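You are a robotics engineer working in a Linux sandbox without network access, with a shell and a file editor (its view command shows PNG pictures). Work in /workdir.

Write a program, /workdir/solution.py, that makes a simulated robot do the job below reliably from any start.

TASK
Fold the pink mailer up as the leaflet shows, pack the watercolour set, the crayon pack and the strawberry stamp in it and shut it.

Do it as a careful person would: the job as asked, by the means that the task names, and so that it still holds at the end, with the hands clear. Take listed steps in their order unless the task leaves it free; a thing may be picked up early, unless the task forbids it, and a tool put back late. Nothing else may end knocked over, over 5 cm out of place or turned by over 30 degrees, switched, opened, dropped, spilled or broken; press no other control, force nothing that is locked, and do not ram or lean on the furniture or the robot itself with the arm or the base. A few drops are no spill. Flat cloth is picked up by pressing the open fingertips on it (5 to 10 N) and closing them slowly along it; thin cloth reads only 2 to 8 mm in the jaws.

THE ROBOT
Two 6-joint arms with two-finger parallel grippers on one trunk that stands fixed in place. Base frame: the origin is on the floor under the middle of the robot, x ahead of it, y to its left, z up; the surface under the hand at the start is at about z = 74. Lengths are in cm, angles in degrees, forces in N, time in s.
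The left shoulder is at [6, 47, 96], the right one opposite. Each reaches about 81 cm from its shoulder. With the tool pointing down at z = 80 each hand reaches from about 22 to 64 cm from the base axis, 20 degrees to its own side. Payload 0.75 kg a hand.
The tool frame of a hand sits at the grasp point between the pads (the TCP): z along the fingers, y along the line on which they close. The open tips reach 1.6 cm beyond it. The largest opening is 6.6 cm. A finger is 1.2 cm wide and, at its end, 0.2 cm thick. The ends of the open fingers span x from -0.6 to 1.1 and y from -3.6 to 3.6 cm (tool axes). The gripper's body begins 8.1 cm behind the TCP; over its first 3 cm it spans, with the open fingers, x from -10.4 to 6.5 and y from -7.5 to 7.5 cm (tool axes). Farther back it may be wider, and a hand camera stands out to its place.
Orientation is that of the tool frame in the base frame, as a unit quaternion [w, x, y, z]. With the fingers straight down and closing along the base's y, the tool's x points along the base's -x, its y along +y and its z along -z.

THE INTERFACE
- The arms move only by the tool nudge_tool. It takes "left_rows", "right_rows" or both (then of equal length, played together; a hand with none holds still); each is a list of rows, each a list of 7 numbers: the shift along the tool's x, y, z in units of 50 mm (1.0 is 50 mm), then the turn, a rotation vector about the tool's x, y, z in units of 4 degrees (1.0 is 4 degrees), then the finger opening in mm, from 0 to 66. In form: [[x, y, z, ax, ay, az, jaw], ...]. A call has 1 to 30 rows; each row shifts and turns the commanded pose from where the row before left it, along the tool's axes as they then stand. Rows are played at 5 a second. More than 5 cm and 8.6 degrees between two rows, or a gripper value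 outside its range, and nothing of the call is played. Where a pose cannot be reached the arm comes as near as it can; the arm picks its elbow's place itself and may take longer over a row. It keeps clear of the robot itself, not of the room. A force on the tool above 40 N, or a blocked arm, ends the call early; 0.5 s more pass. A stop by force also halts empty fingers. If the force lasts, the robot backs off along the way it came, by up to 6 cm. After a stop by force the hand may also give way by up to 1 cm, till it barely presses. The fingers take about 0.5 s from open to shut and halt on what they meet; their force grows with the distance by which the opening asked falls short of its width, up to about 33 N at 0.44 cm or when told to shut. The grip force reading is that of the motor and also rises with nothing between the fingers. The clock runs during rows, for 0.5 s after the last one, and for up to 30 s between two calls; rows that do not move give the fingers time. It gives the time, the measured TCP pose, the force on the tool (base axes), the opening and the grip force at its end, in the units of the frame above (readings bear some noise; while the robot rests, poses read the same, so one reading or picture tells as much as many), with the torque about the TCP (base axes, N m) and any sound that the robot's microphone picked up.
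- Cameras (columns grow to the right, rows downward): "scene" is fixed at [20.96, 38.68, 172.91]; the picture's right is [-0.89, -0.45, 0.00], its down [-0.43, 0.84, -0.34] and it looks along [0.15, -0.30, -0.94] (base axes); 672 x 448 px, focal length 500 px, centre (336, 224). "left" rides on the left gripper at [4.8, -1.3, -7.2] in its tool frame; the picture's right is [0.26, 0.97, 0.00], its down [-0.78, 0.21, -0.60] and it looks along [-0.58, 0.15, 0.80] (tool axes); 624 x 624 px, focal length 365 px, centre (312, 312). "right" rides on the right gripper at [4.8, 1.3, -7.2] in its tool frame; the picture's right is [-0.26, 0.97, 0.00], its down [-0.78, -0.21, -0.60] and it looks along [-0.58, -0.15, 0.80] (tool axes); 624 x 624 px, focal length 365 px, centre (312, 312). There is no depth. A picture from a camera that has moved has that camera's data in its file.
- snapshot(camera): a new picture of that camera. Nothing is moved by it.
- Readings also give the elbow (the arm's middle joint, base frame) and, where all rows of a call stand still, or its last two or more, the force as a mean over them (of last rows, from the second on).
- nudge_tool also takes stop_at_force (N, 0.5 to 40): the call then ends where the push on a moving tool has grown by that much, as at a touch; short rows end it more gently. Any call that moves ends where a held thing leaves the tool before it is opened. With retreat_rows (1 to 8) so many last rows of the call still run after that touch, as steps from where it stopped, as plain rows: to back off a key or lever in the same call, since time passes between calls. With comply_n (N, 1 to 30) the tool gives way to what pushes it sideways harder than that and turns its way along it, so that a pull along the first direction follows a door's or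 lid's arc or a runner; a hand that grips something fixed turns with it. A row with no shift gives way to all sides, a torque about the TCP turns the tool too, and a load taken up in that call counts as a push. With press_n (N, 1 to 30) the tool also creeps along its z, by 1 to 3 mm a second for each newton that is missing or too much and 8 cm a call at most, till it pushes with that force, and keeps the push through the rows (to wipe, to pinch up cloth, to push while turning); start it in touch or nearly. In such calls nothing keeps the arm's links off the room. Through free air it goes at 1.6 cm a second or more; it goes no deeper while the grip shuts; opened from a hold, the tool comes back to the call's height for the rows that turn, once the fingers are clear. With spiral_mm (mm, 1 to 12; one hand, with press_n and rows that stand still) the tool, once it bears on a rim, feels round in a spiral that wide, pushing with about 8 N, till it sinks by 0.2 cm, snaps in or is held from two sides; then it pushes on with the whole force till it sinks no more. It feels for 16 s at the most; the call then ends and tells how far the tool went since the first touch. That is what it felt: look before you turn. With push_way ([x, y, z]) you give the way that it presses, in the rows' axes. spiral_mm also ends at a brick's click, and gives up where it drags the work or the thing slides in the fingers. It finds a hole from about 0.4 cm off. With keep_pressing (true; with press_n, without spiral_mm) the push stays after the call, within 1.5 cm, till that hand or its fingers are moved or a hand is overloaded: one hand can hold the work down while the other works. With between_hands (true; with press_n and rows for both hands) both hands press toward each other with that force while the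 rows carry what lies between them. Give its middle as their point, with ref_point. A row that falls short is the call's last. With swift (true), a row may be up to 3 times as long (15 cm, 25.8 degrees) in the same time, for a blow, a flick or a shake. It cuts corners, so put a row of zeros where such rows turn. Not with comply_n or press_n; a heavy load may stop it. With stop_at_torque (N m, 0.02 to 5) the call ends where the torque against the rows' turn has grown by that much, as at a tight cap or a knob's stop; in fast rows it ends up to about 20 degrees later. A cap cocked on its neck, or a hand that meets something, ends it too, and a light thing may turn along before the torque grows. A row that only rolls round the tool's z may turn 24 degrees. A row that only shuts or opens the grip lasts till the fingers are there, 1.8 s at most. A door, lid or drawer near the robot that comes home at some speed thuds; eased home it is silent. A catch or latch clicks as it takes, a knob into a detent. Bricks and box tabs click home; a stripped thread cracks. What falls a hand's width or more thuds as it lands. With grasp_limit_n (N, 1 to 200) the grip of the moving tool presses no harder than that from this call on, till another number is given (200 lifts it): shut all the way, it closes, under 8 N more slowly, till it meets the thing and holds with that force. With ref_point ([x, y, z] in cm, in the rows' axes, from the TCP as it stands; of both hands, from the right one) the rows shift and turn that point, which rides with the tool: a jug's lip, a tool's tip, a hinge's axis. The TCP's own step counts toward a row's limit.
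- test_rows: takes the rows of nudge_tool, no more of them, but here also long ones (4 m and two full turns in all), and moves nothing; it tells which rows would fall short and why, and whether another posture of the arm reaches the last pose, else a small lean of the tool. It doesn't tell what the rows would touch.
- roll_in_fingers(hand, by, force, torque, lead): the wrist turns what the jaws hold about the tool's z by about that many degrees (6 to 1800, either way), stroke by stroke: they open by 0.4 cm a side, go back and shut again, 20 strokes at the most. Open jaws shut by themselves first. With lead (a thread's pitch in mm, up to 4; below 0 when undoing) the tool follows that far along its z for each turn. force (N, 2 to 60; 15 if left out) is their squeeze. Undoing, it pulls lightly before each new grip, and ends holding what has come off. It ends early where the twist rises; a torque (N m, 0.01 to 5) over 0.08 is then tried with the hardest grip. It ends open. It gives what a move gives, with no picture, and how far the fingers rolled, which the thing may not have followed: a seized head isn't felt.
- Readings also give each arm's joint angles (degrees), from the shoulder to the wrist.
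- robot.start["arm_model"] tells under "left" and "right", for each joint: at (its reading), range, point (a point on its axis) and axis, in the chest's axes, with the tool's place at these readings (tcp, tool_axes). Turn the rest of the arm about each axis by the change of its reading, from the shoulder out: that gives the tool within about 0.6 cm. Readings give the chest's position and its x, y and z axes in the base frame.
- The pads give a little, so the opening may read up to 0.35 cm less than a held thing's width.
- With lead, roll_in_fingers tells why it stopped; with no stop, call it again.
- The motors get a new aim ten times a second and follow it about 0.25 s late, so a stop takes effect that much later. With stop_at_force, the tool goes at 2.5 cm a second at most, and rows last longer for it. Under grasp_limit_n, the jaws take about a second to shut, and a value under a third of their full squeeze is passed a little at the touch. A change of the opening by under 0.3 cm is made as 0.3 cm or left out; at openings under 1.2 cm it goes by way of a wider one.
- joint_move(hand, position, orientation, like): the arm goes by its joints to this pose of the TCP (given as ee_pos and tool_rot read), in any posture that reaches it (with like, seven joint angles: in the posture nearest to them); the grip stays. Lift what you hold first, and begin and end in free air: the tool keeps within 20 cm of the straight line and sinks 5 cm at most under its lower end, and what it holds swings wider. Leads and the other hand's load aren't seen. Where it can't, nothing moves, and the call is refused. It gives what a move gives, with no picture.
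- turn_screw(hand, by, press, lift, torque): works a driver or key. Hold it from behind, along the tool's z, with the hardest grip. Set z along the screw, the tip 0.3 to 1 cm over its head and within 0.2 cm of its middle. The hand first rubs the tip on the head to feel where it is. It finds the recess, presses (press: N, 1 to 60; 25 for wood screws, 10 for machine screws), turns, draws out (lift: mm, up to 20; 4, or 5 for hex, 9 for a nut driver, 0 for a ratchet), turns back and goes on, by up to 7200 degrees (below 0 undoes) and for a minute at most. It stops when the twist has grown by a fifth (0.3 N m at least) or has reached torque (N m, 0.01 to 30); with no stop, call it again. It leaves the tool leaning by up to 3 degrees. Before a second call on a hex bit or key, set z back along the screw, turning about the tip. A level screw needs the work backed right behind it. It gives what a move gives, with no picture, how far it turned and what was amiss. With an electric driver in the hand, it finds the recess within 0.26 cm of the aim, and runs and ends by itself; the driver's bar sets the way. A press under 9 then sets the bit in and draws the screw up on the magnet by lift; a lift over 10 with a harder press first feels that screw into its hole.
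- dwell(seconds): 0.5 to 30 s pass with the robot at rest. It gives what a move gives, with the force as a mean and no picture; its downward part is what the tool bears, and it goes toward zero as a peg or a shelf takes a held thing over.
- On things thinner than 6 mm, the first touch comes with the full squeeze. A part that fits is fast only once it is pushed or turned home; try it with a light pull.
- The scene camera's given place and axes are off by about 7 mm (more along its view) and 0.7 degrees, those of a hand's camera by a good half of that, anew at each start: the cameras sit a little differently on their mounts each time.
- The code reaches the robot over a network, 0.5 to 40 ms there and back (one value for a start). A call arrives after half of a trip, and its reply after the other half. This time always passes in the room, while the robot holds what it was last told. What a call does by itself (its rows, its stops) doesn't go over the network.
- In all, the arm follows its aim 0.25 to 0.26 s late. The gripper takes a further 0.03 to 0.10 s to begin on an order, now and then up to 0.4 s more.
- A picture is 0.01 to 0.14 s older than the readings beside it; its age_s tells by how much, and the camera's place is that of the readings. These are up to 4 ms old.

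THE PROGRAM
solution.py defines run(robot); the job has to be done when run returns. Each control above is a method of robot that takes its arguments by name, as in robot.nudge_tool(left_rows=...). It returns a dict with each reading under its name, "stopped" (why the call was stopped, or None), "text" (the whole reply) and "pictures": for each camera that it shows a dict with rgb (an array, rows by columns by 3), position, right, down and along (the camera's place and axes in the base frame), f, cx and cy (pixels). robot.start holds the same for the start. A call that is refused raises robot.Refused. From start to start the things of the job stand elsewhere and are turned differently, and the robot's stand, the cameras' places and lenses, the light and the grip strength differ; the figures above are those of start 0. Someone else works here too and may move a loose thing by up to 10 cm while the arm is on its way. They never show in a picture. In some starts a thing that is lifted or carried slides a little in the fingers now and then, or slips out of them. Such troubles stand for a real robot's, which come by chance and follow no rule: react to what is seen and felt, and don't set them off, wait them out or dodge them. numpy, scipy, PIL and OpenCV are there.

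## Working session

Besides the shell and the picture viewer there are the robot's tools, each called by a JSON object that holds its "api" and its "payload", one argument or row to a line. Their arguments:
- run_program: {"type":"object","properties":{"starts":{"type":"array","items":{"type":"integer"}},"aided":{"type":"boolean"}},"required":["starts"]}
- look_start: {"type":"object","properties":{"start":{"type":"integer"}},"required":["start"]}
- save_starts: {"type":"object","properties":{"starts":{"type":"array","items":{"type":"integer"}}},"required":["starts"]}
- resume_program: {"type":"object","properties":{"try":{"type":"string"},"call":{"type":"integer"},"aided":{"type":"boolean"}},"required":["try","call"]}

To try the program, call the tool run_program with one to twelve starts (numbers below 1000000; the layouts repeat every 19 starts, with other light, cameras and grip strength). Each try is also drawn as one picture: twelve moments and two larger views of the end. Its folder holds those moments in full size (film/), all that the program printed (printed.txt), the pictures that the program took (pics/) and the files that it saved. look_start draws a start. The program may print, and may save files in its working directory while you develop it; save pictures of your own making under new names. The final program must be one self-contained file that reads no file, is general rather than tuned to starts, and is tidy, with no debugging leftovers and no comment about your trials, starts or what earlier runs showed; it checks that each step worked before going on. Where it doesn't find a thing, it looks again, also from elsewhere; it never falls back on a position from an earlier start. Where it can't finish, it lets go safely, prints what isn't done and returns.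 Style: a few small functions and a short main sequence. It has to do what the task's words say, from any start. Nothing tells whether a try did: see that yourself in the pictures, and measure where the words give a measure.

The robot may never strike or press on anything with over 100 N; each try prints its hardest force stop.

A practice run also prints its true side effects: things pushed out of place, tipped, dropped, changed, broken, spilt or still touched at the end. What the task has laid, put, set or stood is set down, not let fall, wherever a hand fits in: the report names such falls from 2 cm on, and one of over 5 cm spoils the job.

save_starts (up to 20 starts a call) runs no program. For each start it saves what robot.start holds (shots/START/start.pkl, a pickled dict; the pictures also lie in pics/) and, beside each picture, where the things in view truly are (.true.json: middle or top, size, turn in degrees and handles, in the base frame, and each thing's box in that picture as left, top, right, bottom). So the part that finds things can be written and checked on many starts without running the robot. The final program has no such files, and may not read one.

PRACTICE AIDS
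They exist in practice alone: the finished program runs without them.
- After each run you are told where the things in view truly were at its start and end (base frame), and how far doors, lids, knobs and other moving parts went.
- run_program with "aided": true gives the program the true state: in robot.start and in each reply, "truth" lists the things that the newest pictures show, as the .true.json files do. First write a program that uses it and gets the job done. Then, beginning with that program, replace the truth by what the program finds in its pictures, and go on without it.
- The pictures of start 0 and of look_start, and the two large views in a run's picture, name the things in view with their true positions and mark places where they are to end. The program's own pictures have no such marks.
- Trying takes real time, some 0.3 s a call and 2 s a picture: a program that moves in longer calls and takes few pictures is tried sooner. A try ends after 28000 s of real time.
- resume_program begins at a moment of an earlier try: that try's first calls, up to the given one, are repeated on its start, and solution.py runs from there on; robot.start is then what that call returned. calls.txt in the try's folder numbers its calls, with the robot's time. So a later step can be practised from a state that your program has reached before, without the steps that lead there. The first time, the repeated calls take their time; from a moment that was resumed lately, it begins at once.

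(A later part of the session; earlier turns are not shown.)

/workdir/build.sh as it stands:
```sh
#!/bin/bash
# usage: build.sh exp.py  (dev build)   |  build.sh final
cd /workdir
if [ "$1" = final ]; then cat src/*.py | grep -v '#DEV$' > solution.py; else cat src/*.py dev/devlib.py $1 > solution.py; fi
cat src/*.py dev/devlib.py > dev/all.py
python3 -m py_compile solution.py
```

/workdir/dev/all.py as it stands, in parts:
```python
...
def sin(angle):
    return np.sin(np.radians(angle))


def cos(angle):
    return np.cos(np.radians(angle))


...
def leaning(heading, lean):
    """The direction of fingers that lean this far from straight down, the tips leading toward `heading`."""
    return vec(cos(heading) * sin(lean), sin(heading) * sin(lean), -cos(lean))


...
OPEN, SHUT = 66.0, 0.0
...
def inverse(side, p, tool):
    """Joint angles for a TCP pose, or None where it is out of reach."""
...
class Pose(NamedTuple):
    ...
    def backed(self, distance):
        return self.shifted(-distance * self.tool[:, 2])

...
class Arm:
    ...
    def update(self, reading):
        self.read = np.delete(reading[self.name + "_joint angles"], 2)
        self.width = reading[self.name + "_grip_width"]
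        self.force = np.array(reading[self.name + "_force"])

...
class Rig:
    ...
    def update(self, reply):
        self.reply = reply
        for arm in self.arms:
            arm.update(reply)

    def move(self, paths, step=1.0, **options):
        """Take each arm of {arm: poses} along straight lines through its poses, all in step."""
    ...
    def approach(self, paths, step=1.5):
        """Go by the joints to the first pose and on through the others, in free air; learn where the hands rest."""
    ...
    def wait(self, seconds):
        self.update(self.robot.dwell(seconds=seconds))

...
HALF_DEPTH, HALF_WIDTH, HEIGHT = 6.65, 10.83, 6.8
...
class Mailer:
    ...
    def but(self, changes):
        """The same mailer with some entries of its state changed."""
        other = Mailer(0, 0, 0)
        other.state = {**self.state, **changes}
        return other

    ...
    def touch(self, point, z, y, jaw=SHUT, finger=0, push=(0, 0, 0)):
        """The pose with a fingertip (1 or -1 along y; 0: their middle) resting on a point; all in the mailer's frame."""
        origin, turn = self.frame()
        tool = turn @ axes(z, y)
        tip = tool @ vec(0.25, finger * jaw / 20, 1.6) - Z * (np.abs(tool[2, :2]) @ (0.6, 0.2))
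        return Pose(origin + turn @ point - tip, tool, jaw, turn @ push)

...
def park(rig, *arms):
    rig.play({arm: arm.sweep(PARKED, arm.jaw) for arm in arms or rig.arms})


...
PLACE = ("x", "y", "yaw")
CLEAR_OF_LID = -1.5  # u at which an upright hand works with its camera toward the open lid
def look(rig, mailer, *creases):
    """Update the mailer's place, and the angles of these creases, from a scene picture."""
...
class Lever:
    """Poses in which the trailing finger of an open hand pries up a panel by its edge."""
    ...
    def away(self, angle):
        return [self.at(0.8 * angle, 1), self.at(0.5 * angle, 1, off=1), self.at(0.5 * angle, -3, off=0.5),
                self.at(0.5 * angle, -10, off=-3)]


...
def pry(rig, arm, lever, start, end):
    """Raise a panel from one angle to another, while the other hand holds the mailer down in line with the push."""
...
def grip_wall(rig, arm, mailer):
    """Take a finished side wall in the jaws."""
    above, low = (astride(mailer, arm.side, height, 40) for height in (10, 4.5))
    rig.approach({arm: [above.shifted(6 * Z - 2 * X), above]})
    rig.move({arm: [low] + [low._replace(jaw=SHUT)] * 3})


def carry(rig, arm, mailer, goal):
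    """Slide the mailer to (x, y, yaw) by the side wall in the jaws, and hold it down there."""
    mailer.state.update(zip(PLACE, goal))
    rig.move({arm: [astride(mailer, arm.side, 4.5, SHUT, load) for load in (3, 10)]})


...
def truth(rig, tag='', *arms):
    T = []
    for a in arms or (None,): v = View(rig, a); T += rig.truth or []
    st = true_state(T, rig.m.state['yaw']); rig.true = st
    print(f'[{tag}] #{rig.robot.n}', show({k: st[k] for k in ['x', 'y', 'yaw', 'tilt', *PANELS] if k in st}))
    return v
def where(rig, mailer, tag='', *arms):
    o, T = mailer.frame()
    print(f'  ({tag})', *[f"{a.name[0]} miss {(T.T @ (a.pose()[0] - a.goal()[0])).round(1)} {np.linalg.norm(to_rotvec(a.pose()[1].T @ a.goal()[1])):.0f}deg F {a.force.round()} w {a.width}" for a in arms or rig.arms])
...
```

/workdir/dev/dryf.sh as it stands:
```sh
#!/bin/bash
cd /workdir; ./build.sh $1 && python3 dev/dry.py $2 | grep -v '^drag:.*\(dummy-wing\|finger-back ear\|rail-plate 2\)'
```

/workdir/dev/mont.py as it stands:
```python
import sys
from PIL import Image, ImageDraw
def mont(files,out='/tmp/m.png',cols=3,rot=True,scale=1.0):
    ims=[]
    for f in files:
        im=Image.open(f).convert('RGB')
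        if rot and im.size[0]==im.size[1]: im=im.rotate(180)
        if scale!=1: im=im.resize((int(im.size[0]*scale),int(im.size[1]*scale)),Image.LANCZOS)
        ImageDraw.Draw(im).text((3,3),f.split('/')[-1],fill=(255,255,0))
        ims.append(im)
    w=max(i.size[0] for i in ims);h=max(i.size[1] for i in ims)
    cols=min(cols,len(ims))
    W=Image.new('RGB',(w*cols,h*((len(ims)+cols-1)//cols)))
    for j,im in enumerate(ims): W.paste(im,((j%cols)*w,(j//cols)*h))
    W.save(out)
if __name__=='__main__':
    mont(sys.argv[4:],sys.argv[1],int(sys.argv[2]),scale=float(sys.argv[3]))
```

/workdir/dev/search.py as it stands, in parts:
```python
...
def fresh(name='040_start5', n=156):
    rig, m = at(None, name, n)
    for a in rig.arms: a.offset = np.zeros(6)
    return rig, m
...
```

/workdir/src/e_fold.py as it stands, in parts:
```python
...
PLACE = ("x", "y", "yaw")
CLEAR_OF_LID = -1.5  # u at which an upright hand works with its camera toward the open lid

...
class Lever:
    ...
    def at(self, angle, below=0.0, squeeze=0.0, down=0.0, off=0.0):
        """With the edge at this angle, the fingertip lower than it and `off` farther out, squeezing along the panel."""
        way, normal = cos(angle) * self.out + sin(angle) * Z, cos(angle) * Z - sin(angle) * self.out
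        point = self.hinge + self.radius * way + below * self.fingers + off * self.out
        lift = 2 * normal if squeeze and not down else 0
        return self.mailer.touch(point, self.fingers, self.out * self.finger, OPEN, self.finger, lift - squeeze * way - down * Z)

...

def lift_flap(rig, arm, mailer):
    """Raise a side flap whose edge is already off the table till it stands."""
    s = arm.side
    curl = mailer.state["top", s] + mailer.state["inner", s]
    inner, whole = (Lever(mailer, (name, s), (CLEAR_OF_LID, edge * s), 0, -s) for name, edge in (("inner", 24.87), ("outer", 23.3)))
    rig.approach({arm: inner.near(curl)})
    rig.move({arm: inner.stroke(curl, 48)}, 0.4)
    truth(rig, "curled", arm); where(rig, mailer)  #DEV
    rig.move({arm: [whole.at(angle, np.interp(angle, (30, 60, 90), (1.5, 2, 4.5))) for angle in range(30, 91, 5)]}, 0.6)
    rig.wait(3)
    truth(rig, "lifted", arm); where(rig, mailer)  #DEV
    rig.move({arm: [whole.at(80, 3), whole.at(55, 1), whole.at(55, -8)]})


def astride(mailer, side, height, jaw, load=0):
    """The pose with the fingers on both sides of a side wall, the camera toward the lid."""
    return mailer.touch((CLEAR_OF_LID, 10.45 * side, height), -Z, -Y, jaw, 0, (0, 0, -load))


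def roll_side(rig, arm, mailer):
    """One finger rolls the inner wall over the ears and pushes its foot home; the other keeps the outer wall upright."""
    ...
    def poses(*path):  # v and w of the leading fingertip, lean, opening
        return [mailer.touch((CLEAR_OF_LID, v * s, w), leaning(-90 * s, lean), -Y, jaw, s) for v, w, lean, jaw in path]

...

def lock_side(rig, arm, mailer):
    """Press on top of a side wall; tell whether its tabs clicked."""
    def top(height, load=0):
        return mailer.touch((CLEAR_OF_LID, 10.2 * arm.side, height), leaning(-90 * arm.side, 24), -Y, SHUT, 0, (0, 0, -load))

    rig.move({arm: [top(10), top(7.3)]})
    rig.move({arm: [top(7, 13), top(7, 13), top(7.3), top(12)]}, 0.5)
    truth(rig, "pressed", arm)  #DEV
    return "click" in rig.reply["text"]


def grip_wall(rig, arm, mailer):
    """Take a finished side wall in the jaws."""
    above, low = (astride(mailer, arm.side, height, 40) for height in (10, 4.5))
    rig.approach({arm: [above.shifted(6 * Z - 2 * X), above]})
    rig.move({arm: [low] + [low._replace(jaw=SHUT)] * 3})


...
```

View /tmp/m.png

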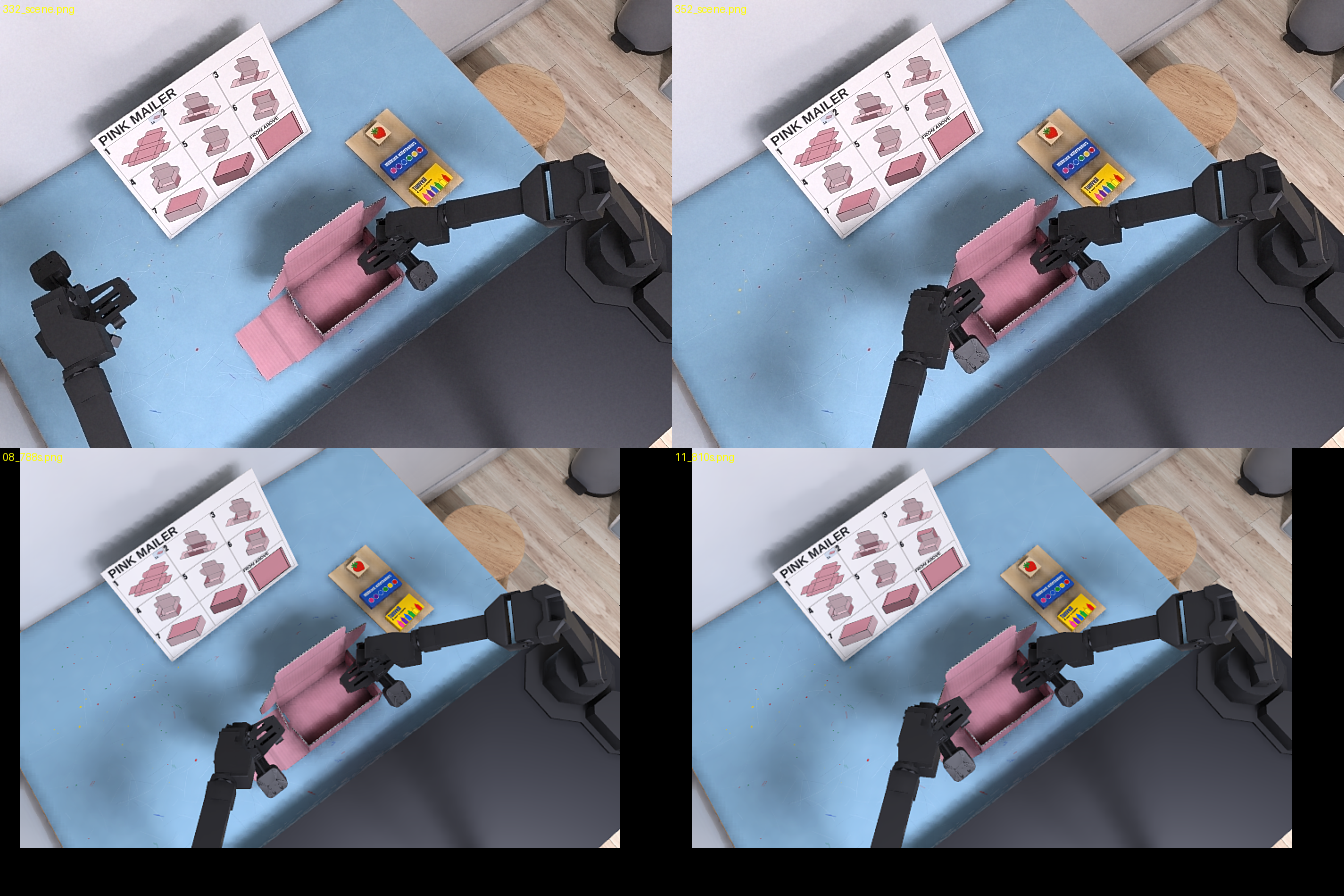

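```bash
cd /workdir; sed -i 's/^CLEAR_OF_LID = -1.5 /CLEAR_OF_LID = -3.0 /' src/e_fold.py
cat > dev/e25.py <<'E'
def run(robot):
    rig, m = at(robot, '060_start5', 282)
    left, right = rig.arms
    s = 1; arm = left
    m.state['top', s] = m.state['inner', s] = 7
    lift_flap(rig, arm, m)
    truth(rig, 'lifted', arm, None)
    roll_side(rig, arm, m)
    print('locked', lock_side(rig, arm, m))
    park(rig, arm)
    truth(rig, 'end', arm, None)
E
dev/dryf.sh dev/e25.py
```

```text
  File "solution.py", line 869, in roll_side
    rig.approach({arm: poses((24, 15, 18, 66), (22, 8, 20, 66))})
  File "solution.py", line 273, in approach
    self.move({arm: poses[1:] for arm, poses in paths.items()}, step)
  File "solution.py", line 261, in move
    tracks[arm] += [(arm.reach(p, tool), jaw, push) for p, tool, jaw, push in between]
  File "solution.py", line 208, in reach
    raise Trouble(f"the {self.name} hand can't reach {np.round(p, 1)}")
sol.Trouble: the left hand can't reach [32.2 27.1 86.7]

lift_flap:848 l dummy-plate 2.3
lift_flap:849 l dummy-plate 2.3
lift_flap:851 l dummy-plate 2.4; cam-wing L 1.0
lift_flap:854 l cam-wing L 1.2
```

```bash
cd /workdir; cat > /tmp/s1.py <<'E'
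import sys; sys.path.insert(0,'/workdir/dev')
from search import *
rig,m=fresh('060_start5',282)
P=[(24, 15, 18, 66), (22, 8, 20, 66),(17, 9, 22, 66), (13, 10.2, 26, 66), (10.3, 10.5, 26, 66), (8.4, 10.1, 26, 66),(6.8, 8.6, 26, 66), (6.2, 6.7, 26, 58), (6.5, 5.1, 22, 49), (6.7, 3.2, 12, 44),(7.2, 1.6, 3, 39), (7.3, 0.1, 0, 37)]
for arm,places in ((rig.left,[(36,0,0),(38,0,0),(38,-2,0),(38,0,10),(38,0,-10),(40,0,0)]),(rig.right,[(34.5,12,0),(36,12,0),(36,8,0),(38,4,0),(38,0,0)])):
  s=arm.side
  for pl in places:
    mm=m.but(dict(zip(PLACE,pl)))
    qs=np.array([inverse(s,*mm.touch((-3,v*s,w),leaning(-90*s,lean),-Y,jaw,s)[:2]) for v,w,lean,jaw in P])
    print(arm.name,pl,qs.min(0).round(),qs.max(0).round())
E
python3 /tmp/s1.py
```

```text
left (36, 0, 0) [  26.   -1.   91.   -0.   30. -178.] [  55.   40.  130.   38.   49. -125.]
left (38, 0, 0) [  25.    2.   88.   -0.   32. -178.] [  53.   41.  126.   37.   51. -127.]
left (38, -2, 0) [  28.    4.   83.   -0.   33. -174.] [  54.   44.  124.   36.   53. -126.]
left (38, 0, 10) [  32.   -6.   89.   -0.   25. -164.] [  55.   41.  135.   36.   50. -115.]
left (38, 0, -10) [  21.   11.   86.   -0.   40. -177.] [ 51.  42. 114.  36.  57. 179.]
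left (40, 0, 0) [  23.    5.   84.   -0.   34. -178.] [  51.   43.  122.   36.   53. -129.]
right (34.5, 12, 0) [  45.    9.   57.    0.   33. -154.] [  63.   57.  116.   28.   67. -117.]
right (36, 12, 0) [  43.   10.   53.    0.   34. -155.] [  62.   58.  113.   28.   68. -118.]
right (36, 8, 0) [  38.    6.   69.    0.   33. -162.] [  60.   51.  120.   31.   61. -120.]
right (38, 4, 0) [  31.    5.   77.    0.   33. -171.] [  56.   46.  122.   34.   56. -124.]
right (38, 0, 0) [  25.    2.   88.    0.   32. -178.] [  53.   41.  126.   37.   51. -127.]
```

```bash
cd /workdir; cat > dev/e25.py <<'E'
def run(robot):
    rig, m = at(robot, '060_start5', 267)
    left, right = rig.arms
    grip_wall(rig, right, m)
    carry(rig, right, m, (40, 0.5, 10))
    look(rig, m)
    s = 1; arm = left
    lever = Lever(m, ('inner', s), (CLEAR_OF_LID, 24.87 * s), 0, -s)
    pry(rig, arm, lever, 0, 45)
    rig.wait(2)
    rig.move({arm: lever.away(45)})
    m.state['top', s] = m.state['inner', s] = 7
    lift_flap(rig, arm, m)
    truth(rig, 'lifted', arm, None)
    roll_side(rig, arm, m)
    print('locked', lock_side(rig, arm, m))
    park(rig, arm)
    truth(rig, 'end', arm, None)
E
dev/dryf.sh dev/e25.py
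```

```text
dry ok; least margin (3, 'roll_side:869', 'left', 6, array([  31.,    9.,  132.,   31.,   30., -168.]))
grip_wall:895 r dummy-plate 0.1
carry:901 r dummy-plate 0.7
pry:740 l dummy-plate 2.3
pry:742 l dummy-plate 2.4
 l dummy-plate 2.5
lift_flap:848 l dummy-plate 2.4
lift_flap:849 l dummy-plate 2.4
lift_flap:851 l cam-wing L 1.0
lift_flap:854 l cam-wing L 1.2
roll_side:869 l dummy-plate 1.7
roll_side:870 l dummy-plate 1.8; cam-wing L 1.0; finger-front ear L 0.1
roll_side:874 l finger-front ear L 0.1
roll_side:876 l finger-front ear L 0.1; cam-wing L 1.0
lock_side:885 l cam-wing L 1.0
lock_side:886 l cam-wing L 1.0
```

```bash
cd /workdir; python3 - <<'E'
import re
s=open('src/e_fold.py').read()
s=s.replace('''CLEAR_OF_LID = -3.0  # u at which an upright hand works with its camera toward the open lid''','''CLEAR_OF_LID = {1: -3.2, -1: -1.5}  # by side: u at which an upright hand's camera misses the lid and its wing''')
s=s.replace("(CLEAR_OF_LID, edge * s)","(CLEAR_OF_LID[s], edge * s)").replace("(CLEAR_OF_LID, 10.45 * side","(CLEAR_OF_LID[side], 10.45 * side").replace("(CLEAR_OF_LID, v * s","(CLEAR_OF_LID[s], v * s").replace("(CLEAR_OF_LID, 10.2 * arm.side","(CLEAR_OF_LID[arm.side], 10.2 * arm.side")
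open('src/e_fold.py','w').write(s)
E
sed -i 's/(CLEAR_OF_LID, 24.87/(CLEAR_OF_LID[s], 24.87/; s/(40, 0.5, 10)/(41, 0.5, 12)/' dev/e25.py; dev/dryf.sh dev/e25.py
```

```text
dry ok; least margin (6, 'roll_side:869', 'left', 6, array([  32.,    9.,  132.,   30.,   29., -165.]))
grip_wall:895 r dummy-plate 1.6
carry:901 r dummy-plate 2.2
pry:740 l dummy-plate 2.3
pry:742 l dummy-plate 2.3
 l dummy-plate 2.5
lift_flap:848 l dummy-plate 2.4
lift_flap:849 l dummy-plate 2.4
roll_side:869 l dummy-plate 1.5
roll_side:870 l dummy-plate 1.6; finger-front ear L 0.1
roll_side:874 l finger-front ear L 0.1
roll_side:876 l finger-front ear L 0.1
```

{"api": "resume_program", "payload": {
  "try": "060_start5",
  "call": 267,
  "aided": true
}}

```text
start 5: the program ran to its end; ended at 846 s after 38 calls; force stops 0; side effects: prize right side is still touched; prize right inner is still touched; picture: runs/061_start5/film.png
truly, at the start (base frame, cm): pink mailer middle [31.0, 2.2, 74.1], turned -102.0 degrees; watercolour set middle [52.5, -29.1, 75.7], turned -86.0 degrees; pink mailer inside top [31.4, 2.2, 74.3], turned -102.0 degrees; crayon pack middle [43.7, -30.0, 75.7], turned -81.0 degrees; strawberry stamp middle [61.2, -28.2, 75.8], turned -79.0 degrees; pink mailer back wall middle [40.9, 0.1, 74.1], turned to -0.0 degrees (shut 90.0, open 0.0); pink mailer left outer wall middle [34.1, 16.2, 74.1], turned to 0.0 degrees (shut 90.0, open 0.0); pink mailer left back ear middle [43.6, 13.3, 74.1], turned to 0.0 degrees (shut 90.0, open 0.0); pink mailer front wall middle [21.2, 4.4, 74.1], turned to 0.0 degrees (shut 90.0, open 0.0); pink mailer left wall top middle [34.8, 19.8, 74.1], turned to 0.0 degrees (shut 90.0, open 0.0); pink mailer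 lid middle [50.5, -2.0, 74.1], turned to 0.0 degrees (shut 90.0, open 0.0); pink mailer right outer wall middle [28.0, -11.7, 74.1], turned to 0.0 degrees (shut 90.0, open 0.0); pink mailer right back ear middle [37.9, -13.1, 74.1], turned to 0.0 degrees (shut 90.0, open 0.0); pink mailer left front ear middle [24.2, 17.5, 74.1], turned to -0.0 degrees (shut 90.0, open 0.0); pink mailer left lid wing middle [53.2, 10.0, 74.1], turned to 0.0 degrees (shut 90.0, open 0.0); pink mailer left inner wall middle [35.6, 23.4, 74.1], turned to 0.0 degrees (shut 90.0, open 0.0)
truly, at the end (base frame, cm): pink mailer middle [40.7, 1.6, 74.2], turned -78.0 degrees; watercolour set middle [52.5, -29.1, 75.7], turned -86.0 degrees; pink mailer inside top [41.1, 1.7, 74.3], turned -78.0 degrees; crayon pack middle [43.7, -30.0, 75.7], turned -81.0 degrees; strawberry stamp middle [61.2, -28.2, 75.8], turned -79.0 degrees; pink mailer right wall top middle [42.8, -8.7, 81.0], turned to 85.9 degrees (shut 90.0, open 0.0); pink mailer right inner wall middle [42.7, -8.4, 77.6], turned to 94.5 degrees (shut 90.0, open 0.0); pink mailer right outer wall middle [42.9, -9.0, 77.6], turned to 89.7 degrees (shut 90.0, open 0.0); pink mailer right lid wing middle [49.9, -9.0, 87.5], turned to 0.1 degrees (shut 90.0, open 0.0); pink mailer front wall middle [34.2, 0.3, 77.6], turned to 91.0 degrees (shut 90.0, open 0.0); pink mailer back wall middle [47.3, 3.0, 77.6], turned to 87.7 degrees (shut 90.0, open 0.0); pink mailer lid middle [47.4, 3.0, 87.5], turned to 2.9 degrees (shut 90.0, open 0.0); pink mailer left front ear middle [35.0, 11.5, 77.5], turned to 83.9 degrees (shut 90.0, open 0.0); pink mailer tuck flap middle [47.3, 2.9, 97.0], turned to 0.1 degrees (shut 90.0, open 0.0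); pink mailer left back ear middle [42.2, 13.1, 77.6], turned to 80.7 degrees (shut 90.0, open 0.0); prize board middle [52.5, -29.1, 74.4], turned -84.0 degrees
truly, parts that move: pink mailer back wall turns from 90 (shut) to 0 (open) degrees: -0 at the start, -0 to 88 on the way, 87.7 at the end; pink mailer left outer wall turns from 90 (shut) to 0 (open) degrees: 0 at the start, 0 to 20.5 on the way, 5.2 at the end; pink mailer left back ear turns from 90 (shut) to 0 (open) degrees: 0 at the start, 0 to 80.9 on the way, 80.7 at the end; pink mailer front wall turns from 90 (shut) to 0 (open) degrees: 0 at the start, 0 to 91.1 on the way, 91 at the end; pink mailer left wall top turns from 90 (shut) to 0 (open) degrees: 0 at the start, -0.7 to 25.8 on the way, 10.1 at the end; pink mailer lid turns from 90 (shut) to 0 (open) degrees: 0 at the start, 0 to 3.9 on the way, 2.9 at the end; pink mailer right outer wall turns from 90 (shut) to 0 (open) degrees: 0 at the start, 0 to 90.4 on the way, 89.7 at the end; pink mailer right back ear turns from 90 (shut) to 0 (open) degrees: 0 at the start, 0 to 90 on the way, 89.6 at the end
[look] #272 x=40.5 y=0.9 yaw=12 front=89 back=88 lid=4 Lfe=86 Lbe=80 Lw=21 Rfe=90 Rbe=90 Ro=90 Rt=90 Ri=90 n=225 e=0.05 | true x=40.9 y=1.3 yaw=13 front=90 back=88 lid=4 Lfe=86 Rfe=90 Rbe=90 Ro=90 Rt=85 Ri=95
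[lifted] #277 x=41.2 y=0.7 yaw=12 front=90 back=88 lid=4 Lfe=86 Lt=15 Li=31 Rfe=90 Rbe=90 Ro=90 Rt=85 Ri=95
  () l miss [ 0.1 -0.6  0. ] 1deg F [-1.  6. -7.] w 6.6 r miss [-0.1 -0.2 -0.2] 1deg F [ 7.  4. 21.] w 0.86
[curled] #283 x=41.2 y=0.8 yaw=13 front=91 back=88 lid=4 Lfe=86 Lbe=80 Lt=12 Li=32 Rfe=90 Rbe=90 Ro=90 Rt=85 Ri=95
  () l miss [ 0.2 -0.4  0.1] 0deg F [-1.  6. -7.] w 6.6 r miss [-0.1 -0.2 -0.3] 1deg F [ 4. -0. 18.] w 0.86
[lifted] #286 x=41.2 y=0.8 yaw=13 front=90 back=88 lid=3 Lfe=86 Lbe=81 Lw=25 Lo=10 Rfe=90 Rbe=90 Ro=90 Rt=85 Ri=95
  () l miss [ 0.  -0.2 -0.1] 1deg F [-7. 10.  2.] w 6.6 r miss [-0.1 -0.2 -0.3] 1deg F [ 2. -2. 18.] w 0.86
[lifted] #289 x=41.2 y=0.8 yaw=13 front=90 back=88 lid=3 Lw=25 Li=48 Rfe=90 Rbe=90 Ro=90 Rt=85 Ri=95
[low] #294 x=41.2 y=0.8 yaw=13 front=90 back=88 Lfe=86 Lbe=81 Lo=3 Lt=26 Li=154 Rfe=90 Rbe=90 Ro=90 Rt=85 Ri=95
  () l miss [ 0.2 -0.2  0.4] 0deg F [-10.  14.  10.] w 3.7
[shut] #296 x=41.2 y=0.8 yaw=12 front=90 back=88 Lfe=89 Lbe=81 Lo=4 Lt=16 Li=152 Rfe=90 Rbe=90 Ro=90 Rt=85 Ri=95
  () l miss [ 0.3 -0.5  0.2] 1deg F [  6. -10.  -2.] w 0.2
[open] #298 x=40.7 y=1.7 yaw=11 front=90 back=88 lid=3 Lfe=86 Lbe=81 Lw=25 Li=88 Rfe=90 Rbe=90 Ro=90 Rt=86 Ri=95
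[pressed] #301 x=40.7 y=1.7 yaw=11 front=91 back=88 lid=3 Lfe=84 Lbe=81 Lw=25 Li=88 Rfe=90 Rbe=90 Ro=90 Rt=86 Ri=94
locked False
[end] #305 x=40.7 y=1.6 yaw=12 front=91 back=88 lid=3 Lfe=84 Rfe=90 Rbe=90 Ro=90 Rt=86 Ri=94
```

```bash
cd /workdir; python3 - <<'E'
import re
s=open('src/e_fold.py').read()
a=s.index('def lift_flap'); b=s.index('def astride')
s=s[:a]+'''def lift_flap(rig, arm, mailer):
    """Slip the fingertips under a side flap whose edge is off the table, and stand it up."""
    def under(angle, radius=11.3):
        point = -3, arm.side * (HALF_WIDTH + radius * cos(angle)), 0.2 + radius * sin(angle)
        return mailer.touch(point, leaning(-90 * arm.side, 40), X * arm.side, 10)

    rig.approach({arm: [under(30, 22), under(0, 16)]})
    rig.move({arm: [under(0)]}, 0.5)
    truth(rig, "under", arm, None); where(rig, mailer, "", arm)  #DEV
    rig.move({arm: [under(angle) for angle in range(10, 101, 10)]}, 0.7)
    rig.wait(2)
    truth(rig, "lifted", arm, None); where(rig, mailer, "", arm)  #DEV
    rig.move({arm: [under(80), under(60), under(40, 14), under(40, 22)]})


'''+s[b:]
open('src/e_fold.py','w').write(s)
E
cat > dev/e25.py <<'E'
def run(robot):
    rig, m = at(robot, '061_start5', 272)
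    left, right = rig.arms
    s = 1; arm = left
    lever = Lever(m, ('inner', s), (-1, 24.87 * s), 0, -s)
    pry(rig, arm, lever, 0, 55)
    rig.wait(2)
    rig.move({arm: lever.away(55)})
    truth(rig, 'pried', arm, None)
    lift_flap(rig, arm, m)
    truth(rig, 'stands', arm, None)
    roll_side(rig, arm, m)
    print('locked', lock_side(rig, arm, m))
    park(rig, arm)
    truth(rig, 'end', arm, None)
E
dev/dryf.sh dev/e25.py
```

```text
dry ok; least margin (6, 'roll_side:870', 'left', 6, array([  32.,    8.,  134.,   31.,   29., -165.]))
roll_side:870 l dummy-plate 1.0
roll_side:871 l dummy-plate 1.1; finger-front ear L 0.1
roll_side:875 l finger-front ear L 0.1
roll_side:877 l finger-front ear L 0.1
```

{"api": "resume_program", "payload": {
  "try": "061_start5",
  "call": 272,
  "aided": true
}}

```text
start 5: the program crashed; ended at 796 s after 14 calls; force stops 1, the hardest at 46 N; side effects: prize right side is still touched; prize right inner is still touched; prize left inner is still touched; picture: runs/062_start5/film.png
truly, at the start (base frame, cm): pink mailer middle [31.0, 2.2, 74.1], turned -102.0 degrees; watercolour set middle [52.5, -29.1, 75.7], turned -86.0 degrees; pink mailer inside top [31.4, 2.2, 74.3], turned -102.0 degrees; crayon pack middle [43.7, -30.0, 75.7], turned -81.0 degrees; strawberry stamp middle [61.2, -28.2, 75.8], turned -79.0 degrees; pink mailer back wall middle [40.9, 0.1, 74.1], turned to -0.0 degrees (shut 90.0, open 0.0); pink mailer left outer wall middle [34.1, 16.2, 74.1], turned to 0.0 degrees (shut 90.0, open 0.0); pink mailer left back ear middle [43.6, 13.3, 74.1], turned to 0.0 degrees (shut 90.0, open 0.0); pink mailer front wall middle [21.2, 4.4, 74.1], turned to 0.0 degrees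 (shut 90.0, open 0.0); pink mailer left wall top middle [34.8, 19.8, 74.1], turned to 0.0 degrees (shut 90.0, open 0.0); pink mailer lid middle [50.5, -2.0, 74.1], turned to 0.0 degrees (shut 90.0, open 0.0); pink mailer right outer wall middle [28.0, -11.7, 74.1], turned to 0.0 degrees (shut 90.0, open 0.0); pink mailer right back ear middle [37.9, -13.1, 74.1], turned to 0.0 degrees (shut 90.0, open 0.0); pink mailer left front ear middle [24.2, 17.5, 74.1], turned to -0.0 degrees (shut 90.0, open 0.0); pink mailer left lid wing middle [53.2, 10.0, 74.1], turned to 0.0 degrees (shut 90.0, open 0.0); pink mailer left inner wall middle [35.6, 23.4, 74.1], turned to 0.0 degrees (shut 90.0, open 0.0)
truly, at the end (base frame, cm): pink mailer middle [41.4, 0.7, 74.2], turned -78.0 degrees; watercolour set middle [52.5, -29.1, 75.7], turned -86.0 degrees; pink mailer inside top [41.8, 0.8, 74.3], turned -78.0 degrees; crayon pack middle [43.7, -30.0, 75.7], turned -81.0 degrees; strawberry stamp middle [61.2, -28.2, 75.8], turned -79.0 degrees; pink mailer right wall top middle [43.5, -9.5, 81.0], turned to 85.2 degrees (shut 90.0, open 0.0); pink mailer right inner wall middle [43.5, -9.2, 77.7], turned to 95.1 degrees (shut 90.0, open 0.0); pink mailer right outer wall middle [43.6, -9.9, 77.6], turned to 90.2 degrees (shut 90.0, open 0.0); pink mailer left inner wall middle [36.9, 21.7, 75.5], turned to 5.2 degrees (shut 90.0, open 0.0); pink mailer left wall top middle [37.6, 18.3, 74.2], turned to 14.5 degrees (shut 90.0, open 0.0); pink mailer right lid wing middle [50.4, -9.9, 87.6], turned to 0.1 degrees (shut 90.0, open 0.0); pink mailer left outer wall middle [38.4, 14.6, 74.2], turned to 0.0 degrees (shut 90.0, open 0.0); pink mailer front wall middle [34.9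, -0.7, 77.5], turned to 90.5 degrees (shut 90.0, open 0.0); pink mailer back wall middle [48.0, 2.1, 77.6], turned to 87.9 degrees (shut 90.0, open 0.0); pink mailer left front ear middle [35.6, 10.4, 77.4], turned to 85.8 degrees (shut 90.0, open 0.0); pink mailer lid middle [47.9, 2.1, 87.4], turned to 3.9 degrees (shut 90.0, open 0.0)
truly, parts that move: pink mailer back wall turns from 90 (shut) to 0 (open) degrees: -0 at the start, -0 to 87.9 on the way, 87.9 at the end; pink mailer left outer wall turns from 90 (shut) to 0 (open) degrees: 0 at the start, 0 to 3 on the way, 0 at the end; pink mailer left back ear turns from 90 (shut) to 0 (open) degrees: 0 at the start, 0 to 80.5 on the way, 80.4 at the end; pink mailer front wall turns from 90 (shut) to 0 (open) degrees: 0 at the start, 0 to 90.5 on the way, 90.5 at the end; pink mailer left wall top turns from 90 (shut) to 0 (open) degrees: 0 at the start, 0 to 34.1 on the way, 14.5 at the end; pink mailer lid turns from 90 (shut) to 0 (open) degrees: 0 at the start, 0 to 3.9 on the way, 3.9 at the end; pink mailer right outer wall turns from 90 (shut) to 0 (open) degrees: 0 at the start, 0 to 90.3 on the way, 90.2 at the end; pink mailer right back ear turns from 90 (shut) to 0 (open) degrees: 0 at the start, 0 to 0 on the way, 0 at the end
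[lifted] #277 x=41.2 y=0.8 yaw=12 front=90 back=88 lid=4 Lfe=86 Lbe=80 Lw=22 Lo=3 Lt=33 Li=17 Ro=90 Rt=85 Ri=95
  () l miss [ 0.1 -0.4 -0.1] 0deg F [-2.  5. -6.] w 6.6 r miss [-0.2 -0.  -0.3] 1deg F [ 9.  8. 21.] w 0.86
[pried] #281 x=41.2 y=0.8 yaw=12 front=90 back=88 lid=4 Lfe=86 Lbe=80 Lw=22 Lt=15 Li=5 Ro=90 Rt=85 Ri=95
STOP stopped in row 10 (left hand): the force on the tool passed its limit at 46 N (the reading
  aligned left [0. 0. 0.] 795.4 None
  aligned right [0. 0. 0.] 796.2 None
Traceback (most recent call last):
  File "solution.py", line 1038, in run
    lift_flap(rig, arm, m)
    ~~~~~~~~~^^^^^^^^^^^^^
  File "solution.py", line 850, in lift_flap
    rig.move({arm: [under(0)]}, 0.5)
    ~~~~~~~~^^^^^^^^^^^^^^^^^^^^^^^^
  File "solution.py", line 266, in move
    self.play(tracks, **options)
    ~~~~~~~~~^^^^^^^^^^^^^^^^^^^
  File "solution.py", line 1006, in _play2
    _save(self); r = _play(self, tracks, **o); _save(self); return r
                     ~~~~~^^^^^^^^^^^^^^^^^^^
  File "solution.py", line 246, in play
    raise Trouble(stop)
<run_path>.Trouble: stopped in row 10 (left hand): the force on the tool passed its limit at 46 N (the readings are from after the stop); the commanded pose is now the measured one
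```

```bash
cd /workdir; tail -8 runs/062_start5/calls.txt | cut -c1-400; ls runs/062_start5/pics runs/062_start5/film;  python3 dev/mont.py /tmp/m.png 2 1.0 $(ls runs/062_start5/pics/*left.png | tail -1) runs/062_start5/film/11*.png
```

```text
279 785.8 s nudge_tool
280 785.8 s snapshot
281 785.9 s snapshot
282 789.9 s nudge_tool
283 792.1 s nudge_tool
284 794.7 s nudge_tool
285 795.4 s joint_move
286 796.2 s joint_move
runs/062_start5/film:
00_745s.png
01_745s.png
02_761s.png
03_761s.png
04_761s.png
05_761s.png
06_786s.png
07_786s.png
08_786s.png
09_786s.png
10_796s.png
11_796s.png

runs/062_start5/pics:
335_scene.json
335_scene.png
340_left.json
340_left.png
343_left.json
343_left.png
344_scene.json
344_scene.png
```

View /tmp/m.png

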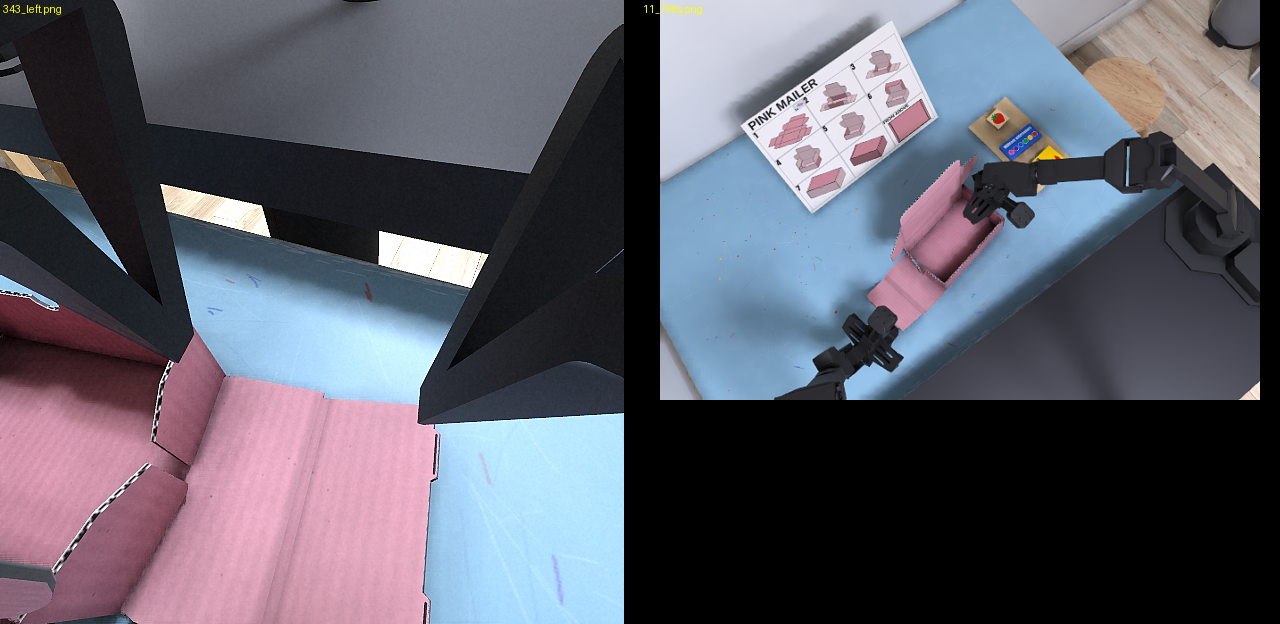

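```bash
cd /workdir; python3 - <<'E'
import re
s=open('src/e_fold.py').read()
s=s.replace('''    """Slip the fingertips under a side flap whose edge is off the table, and stand it up."""
    def under(angle, radius=11.3):
        point = -3, arm.side * (HALF_WIDTH + radius * cos(angle)), 0.2 + radius * sin(angle)
        return mailer.touch(point, leaning(-90 * arm.side, 40), X * arm.side, 10)

    rig.approach({arm: [under(30, 22), under(0, 16)]})
    rig.move({arm: [under(0)]}, 0.5)''','''    """Slip the lower finger of the open hand under a side flap whose edge is off the table, and stand it up."""
    def under(angle, radius=11.5):
        point = -1, arm.side * (HALF_WIDTH + radius * cos(angle)), 0.25 + radius * sin(angle)
        return mailer.touch(point, leaning(-90 * arm.side, 55), Y, OPEN, arm.side)

    rig.approach({arm: [under(30, 22), under(0, 16)]})
    rig.move({arm: [under(0, 12.6)]}, 0.5)''').replace("range(10, 101, 10)]}, 0.7)","range(10, 91, 10)]}, 0.7)")
open('src/e_fold.py','w').write(s)
E
sed -i 's/24.87 \* s), 0, -s)/24.87 * s), 0, s)/' dev/e25.py; dev/dryf.sh dev/e25.py
```

```text
dry ok; least margin (6, 'roll_side:870', 'left', 6, array([  32.,    8.,  134.,   31.,   29., -165.]))
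roll_side:870 l dummy-plate 1.0
roll_side:871 l dummy-plate 1.1; finger-front ear L 0.1
roll_side:875 l finger-front ear L 0.1
roll_side:877 l finger-front ear L 0.1
```

{"api": "resume_program", "payload": {
  "try": "061_start5",
  "call": 272,
  "aided": true
}}

```text
start 5: the program ran to its end; ended at 846 s after 38 calls; force stops 0; side effects: prize right side is still touched; prize right inner is still touched; picture: runs/063_start5/film.png
truly, at the start (base frame, cm): pink mailer middle [31.0, 2.2, 74.1], turned -102.0 degrees; watercolour set middle [52.5, -29.1, 75.7], turned -86.0 degrees; pink mailer inside top [31.4, 2.2, 74.3], turned -102.0 degrees; crayon pack middle [43.7, -30.0, 75.7], turned -81.0 degrees; strawberry stamp middle [61.2, -28.2, 75.8], turned -79.0 degrees; pink mailer back wall middle [40.9, 0.1, 74.1], turned to -0.0 degrees (shut 90.0, open 0.0); pink mailer left outer wall middle [34.1, 16.2, 74.1], turned to 0.0 degrees (shut 90.0, open 0.0); pink mailer left back ear middle [43.6, 13.3, 74.1], turned to 0.0 degrees (shut 90.0, open 0.0); pink mailer front wall middle [21.2, 4.4, 74.1], turned to 0.0 degrees (shut 90.0, open 0.0); pink mailer left wall top middle [34.8, 19.8, 74.1], turned to 0.0 degrees (shut 90.0, open 0.0); pink mailer lid middle [50.5, -2.0, 74.1], turned to 0.0 degrees (shut 90.0, open 0.0); pink mailer right outer wall middle [28.0, -11.7, 74.1], turned to 0.0 degrees (shut 90.0, open 0.0); pink mailer right back ear middle [37.9, -13.1, 74.1], turned to 0.0 degrees (shut 90.0, open 0.0); pink mailer left front ear middle [24.2, 17.5, 74.1], turned to -0.0 degrees (shut 90.0, open 0.0); pink mailer left lid wing middle [53.2, 10.0, 74.1], turned to 0.0 degrees (shut 90.0, open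 0.0); pink mailer left inner wall middle [35.6, 23.4, 74.1], turned to 0.0 degrees (shut 90.0, open 0.0)
truly, at the end (base frame, cm): pink mailer middle [41.2, 0.8, 74.1], turned -78.0 degrees; watercolour set middle [52.5, -29.1, 75.7], turned -86.0 degrees; pink mailer inside top [41.6, 0.8, 74.3], turned -78.0 degrees; crayon pack middle [43.7, -30.0, 75.7], turned -81.0 degrees; strawberry stamp middle [61.2, -28.2, 75.8], turned -79.0 degrees; pink mailer right wall top middle [43.4, -9.5, 81.0], turned to 86.1 degrees (shut 90.0, open 0.0); pink mailer right inner wall middle [43.3, -9.2, 77.6], turned to 94.3 degrees (shut 90.0, open 0.0); pink mailer right outer wall middle [43.4, -9.8, 77.6], turned to 90.2 degrees (shut 90.0, open 0.0); pink mailer right lid wing middle [50.5, -9.8, 87.6], turned to 0.1 degrees (shut 90.0, open 0.0); pink mailer front wall middle [34.7, -0.6, 77.5], turned to 90.1 degrees (shut 90.0, open 0.0); pink mailer back wall middle [47.9, 2.2, 77.6], turned to 87.5 degrees (shut 90.0, open 0.0); pink mailer lid middle [48.0, 2.2, 87.4], turned to 2.7 degrees (shut 90.0, open 0.0); pink mailer left wall top middle [39.1, 11.1, 81.0], turned to 80.1 degrees (shut 90.0, open 0.0); pink mailer left outer wall middle [39.0, 11.4, 77.6], turned to 89.7 degrees (shut 90.0, open 0.0); pink mailer tuck flap middle [47.9, 2.2, 97.0], turned to 0.1 degrees (shut 90.0, open 0.0); pink mailer left lid wing middle [43.5, 11.3, 87.5], turned to 85.7 degrees (shut 90.0, open 0.0)
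truly, parts that move: pink mailer back wall turns from 90 (shut) to 0 (open) degrees: -0 at the start, -0 to 87.9 on the way, 87.5 at the end; pink mailer left outer wall turns from 90 (shut) to 0 (open) degrees: 0 at the start, 0 to 90.4 on the way, 89.7 at the end; pink mailer left back ear turns from 90 (shut) to 0 (open) degrees: 0 at the start, 0 to 90.1 on the way, 89.6 at the end; pink mailer front wall turns from 90 (shut) to 0 (open) degrees: 0 at the start, 0 to 90.5 on the way, 90.1 at the end; pink mailer left wall top turns from 90 (shut) to 0 (open) degrees: 0 at the start, 0 to 97.7 on the way, 80.1 at the end; pink mailer lid turns from 90 (shut) to 0 (open) degrees: 0 at the start, 0 to 4 on the way, 2.7 at the end; pink mailer right outer wall turns from 90 (shut) to 0 (open) degrees: 0 at the start, 0 to 90.4 on the way, 90.2 at the end; pink mailer right back ear turns from 90 (shut) to 0 (open) degrees: 0 at the start, 0 to 90 on the way, 90 at the end
[lifted] #277 x=41.2 y=0.9 yaw=12 front=90 back=88 lid=4 Lfe=86 Lbe=80 Lw=22 Lo=4 Lt=26 Li=24 Ro=90 Rt=85 Ri=95
  () l miss [ 0.1 -0.4 -0.1] 0deg F [-3.  7. -7.] w 6.6 r miss [-0.2  0.  -0.3] 1deg F [ 8.  8. 21.] w 0.86
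[pried] #281 x=41.2 y=0.9 yaw=12 front=90 back=88 lid=4 Lfe=86 Lw=22 Lt=11 Li=10 Ro=90 Rt=85 Ri=95
[under] #286 x=41.2 y=0.9 yaw=12 front=90 back=88 lid=4 Lfe=86 Lbe=80 Lt=11 Li=10 Rbe=90 Ro=90 Rt=85 Ri=95
  () l miss [-0. -0.  0.] 0deg F [-7.  4.  7.] w 6.6
[lifted] #290 x=41.1 y=0.8 yaw=12 front=90 back=87 Lfe=89 Lw=77 Lo=77 Lt=12 Li=10 Rfe=90 Rbe=90 Ro=90 Rt=85 Ri=95
  () l miss [ 0.   0.1 -0.2] 1deg F [-8.  9.  3.] w 6.6
[stands] #293 x=41.1 y=0.8 yaw=12 front=90 back=88 lid=4 Lo=39 Lt=11 Li=10 Rfe=90 Rbe=90 Ro=90 Rt=85 Ri=95
[low] #299 x=41.6 y=0.2 yaw=12 front=90 back=87 Lfe=90 Lbe=90 Lo=89 Lt=98 Li=64 Ro=90 Rt=85 Ri=95
  () l miss [ 0.2 -0.6  0.3] 1deg F [-6.  9.  6.] w 3.66
[shut] #301 x=41.3 y=0.7 yaw=12 front=90 back=87 lid=3 Lfe=90 Lbe=90 Lo=90 Lt=70 Li=110 Ro=90 Rt=86 Ri=95
  () l miss [ 0.1 -0.7  0.3] 1deg F [  7. -15.  -7.] w 0.86
[open] #303 x=41.2 y=0.8 yaw=12 front=90 Lfe=90 Lw=86 Lo=90 Lt=78 Li=101 Rfe=90 Ro=90 Rt=86 Ri=94
[pressed] #306 x=41.2 y=0.8 yaw=12 front=90 Lfe=90 Lw=86 Lo=90 Lt=80 Li=99 Rfe=90 Ro=90 Rt=86 Ri=94
locked False
[end] #310 x=41.2 y=0.8 yaw=12 front=90 back=88 lid=3 Lfe=90 Lw=86 Lo=90 Lt=80 Li=99 Ro=90 Rt=86 Ri=94
```

```bash
cd /workdir; python3 - <<'E'
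import re
s=open('src/e_fold.py').read()
a=s.index('def lock_side'); b=s.index('def grip_wall')
s=s[:a]+'''def lock_side(rig, arm, mailer):
    """Lay the fingers across a side wall and press; tell whether its tabs clicked."""
    def across(height, load=0):
        return mailer.touch((-1.5, 8.5 * arm.side, height), leaning(-90 * arm.side, 60), X * arm.side, 20, 0, (0, 0, -load))

    rig.approach({arm: [across(12).backed(6), across(7.5)]})
    rig.move({arm: [across(6.3), across(6, 16), across(6, 16), across(6.3), across(8), across(12).backed(6)]}, 0.7)
    return "click" in rig.reply["text"]


'''+s[b:]
open('src/e_fold.py','w').write(s)
E
cat > dev/e25.py <<'E'
def run(robot):
    rig, m = at(robot, '063_start5', 310)
    left, right = rig.arms
    s = 1; arm = left
    m.state.update({('wing', 1): 86, ('outer', 1): 90, ('top', 1): 90, ('inner', 1): 90})
    print('locked', lock_side(rig, arm, m))
    truth(rig, 'end', arm, None)
    park(rig, arm)
    truth(rig, 'end', arm, None)
E
dev/dryf.sh dev/e25.py
```

```text
dry ok; least margin (15, 'lock_side:887', 'left', 6, array([  36.,   31.,  122.,  120.,   44., -156.]))
```

{"api": "resume_program", "payload": {
  "try": "063_start5",
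  "call": 310,
  "aided": true
}}

```text
start 5: the program ran to its end; ended at 870 s after 10 calls; force stops 0; side effects: prize right side is still touched; prize right inner is still touched; picture: runs/064_start5/film.png
truly, at the start (base frame, cm): pink mailer middle [31.0, 2.2, 74.1], turned -102.0 degrees; watercolour set middle [52.5, -29.1, 75.7], turned -86.0 degrees; pink mailer inside top [31.4, 2.2, 74.3], turned -102.0 degrees; crayon pack middle [43.7, -30.0, 75.7], turned -81.0 degrees; strawberry stamp middle [61.2, -28.2, 75.8], turned -79.0 degrees; pink mailer back wall middle [40.9, 0.1, 74.1], turned to -0.0 degrees (shut 90.0, open 0.0); pink mailer left outer wall middle [34.1, 16.2, 74.1], turned to 0.0 degrees (shut 90.0, open 0.0); pink mailer left back ear middle [43.6, 13.3, 74.1], turned to 0.0 degrees (shut 90.0, open 0.0); pink mailer front wall middle [21.2, 4.4, 74.1], turned to 0.0 degrees (shut 90.0, open 0.0); pink mailer left wall top middle [34.8, 19.8, 74.1], turned to 0.0 degrees (shut 90.0, open 0.0); pink mailer lid middle [50.5, -2.0, 74.1], turned to 0.0 degrees (shut 90.0, open 0.0); pink mailer right outer wall middle [28.0, -11.7, 74.1], turned to 0.0 degrees (shut 90.0, open 0.0); pink mailer right back ear middle [37.9, -13.1, 74.1], turned to 0.0 degrees (shut 90.0, open 0.0); pink mailer left front ear middle [24.2, 17.5, 74.1], turned to -0.0 degrees (shut 90.0, open 0.0); pink mailer left lid wing middle [53.2, 10.0, 74.1], turned to 0.0 degrees (shut 90.0, open 0.0); pink mailer left inner wall middle [35.6, 23.4, 74.1], turned to 0.0 degrees (shut 90.0, open 0.0)
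truly, at the end (base frame, cm): pink mailer middle [41.2, 0.8, 74.2], turned -78.0 degrees; watercolour set middle [52.5, -29.1, 75.7], turned -86.0 degrees; pink mailer inside top [41.6, 0.9, 74.3], turned -78.0 degrees; crayon pack middle [43.7, -30.0, 75.7], turned -81.0 degrees; strawberry stamp middle [61.2, -28.2, 75.8], turned -79.0 degrees; pink mailer right wall top middle [43.3, -9.5, 81.0], turned to 86.2 degrees (shut 90.0, open 0.0); pink mailer right inner wall middle [43.3, -9.2, 77.6], turned to 94.1 degrees (shut 90.0, open 0.0); pink mailer right outer wall middle [43.4, -9.8, 77.6], turned to 90.3 degrees (shut 90.0, open 0.0); pink mailer right lid wing middle [50.1, -9.9, 87.6], turned to 0.1 degrees (shut 90.0, open 0.0); pink mailer front wall middle [34.7, -0.6, 77.5], turned to 90.1 degrees (shut 90.0, open 0.0); pink mailer back wall middle [47.7, 2.1, 77.6], turned to 89.1 degrees (shut 90.0, open 0.0); pink mailer lid middle [47.6, 2.1, 87.4], turned to 2.8 degrees (shut 90.0, open 0.0); pink mailer left wall top middle [39.0, 11.1, 80.9], turned to 94.9 degrees (shut 90.0, open 0.0); pink mailer left outer wall middle [38.9, 11.4, 77.6], turned to 89.6 degrees (shut 90.0, open 0.0); pink mailer tuck flap middle [47.3, 2.0, 97.0], turned to 0.1 degrees (shut 90.0, open 0.0); pink mailer left lid wing middle [43.0, 11.3, 87.5], turned to 85.6 degrees (shut 90.0, open 0.0)
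truly, parts that move: pink mailer back wall turns from 90 (shut) to 0 (open) degrees: -0 at the start, -0 to 89.1 on the way, 89.1 at the end; pink mailer left outer wall turns from 90 (shut) to 0 (open) degrees: 0 at the start, 0 to 90.4 on the way, 89.6 at the end; pink mailer left back ear turns from 90 (shut) to 0 (open) degrees: 0 at the start, 0 to 90.1 on the way, 89.6 at the end; pink mailer front wall turns from 90 (shut) to 0 (open) degrees: 0 at the start, 0 to 90.5 on the way, 90.1 at the end; pink mailer left wall top turns from 90 (shut) to 0 (open) degrees: 0 at the start, 0 to 97.7 on the way, 94.9 at the end; pink mailer lid turns from 90 (shut) to 0 (open) degrees: 0 at the start, 0 to 4 on the way, 2.8 at the end; pink mailer right outer wall turns from 90 (shut) to 0 (open) degrees: 0 at the start, 0 to 90.4 on the way, 90.3 at the end; pink mailer right back ear turns from 90 (shut) to 0 (open) degrees: 0 at the start, 0 to 89.9 on the way, 89.9 at the end
  SOUND 314 heard: click, click
locked True
[end] #316 x=41.2 y=0.8 yaw=12 front=90 back=89 lid=3 Lw=86 Lo=90 Lt=95 Rfe=90 Rbe=90 Ro=90 Rt=86 Ri=94
[end] #320 x=41.2 y=0.8 yaw=12 front=90 back=89 lid=3 Lw=86 Lo=90 Lt=95 Ro=90 Rt=86 Ri=94
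```

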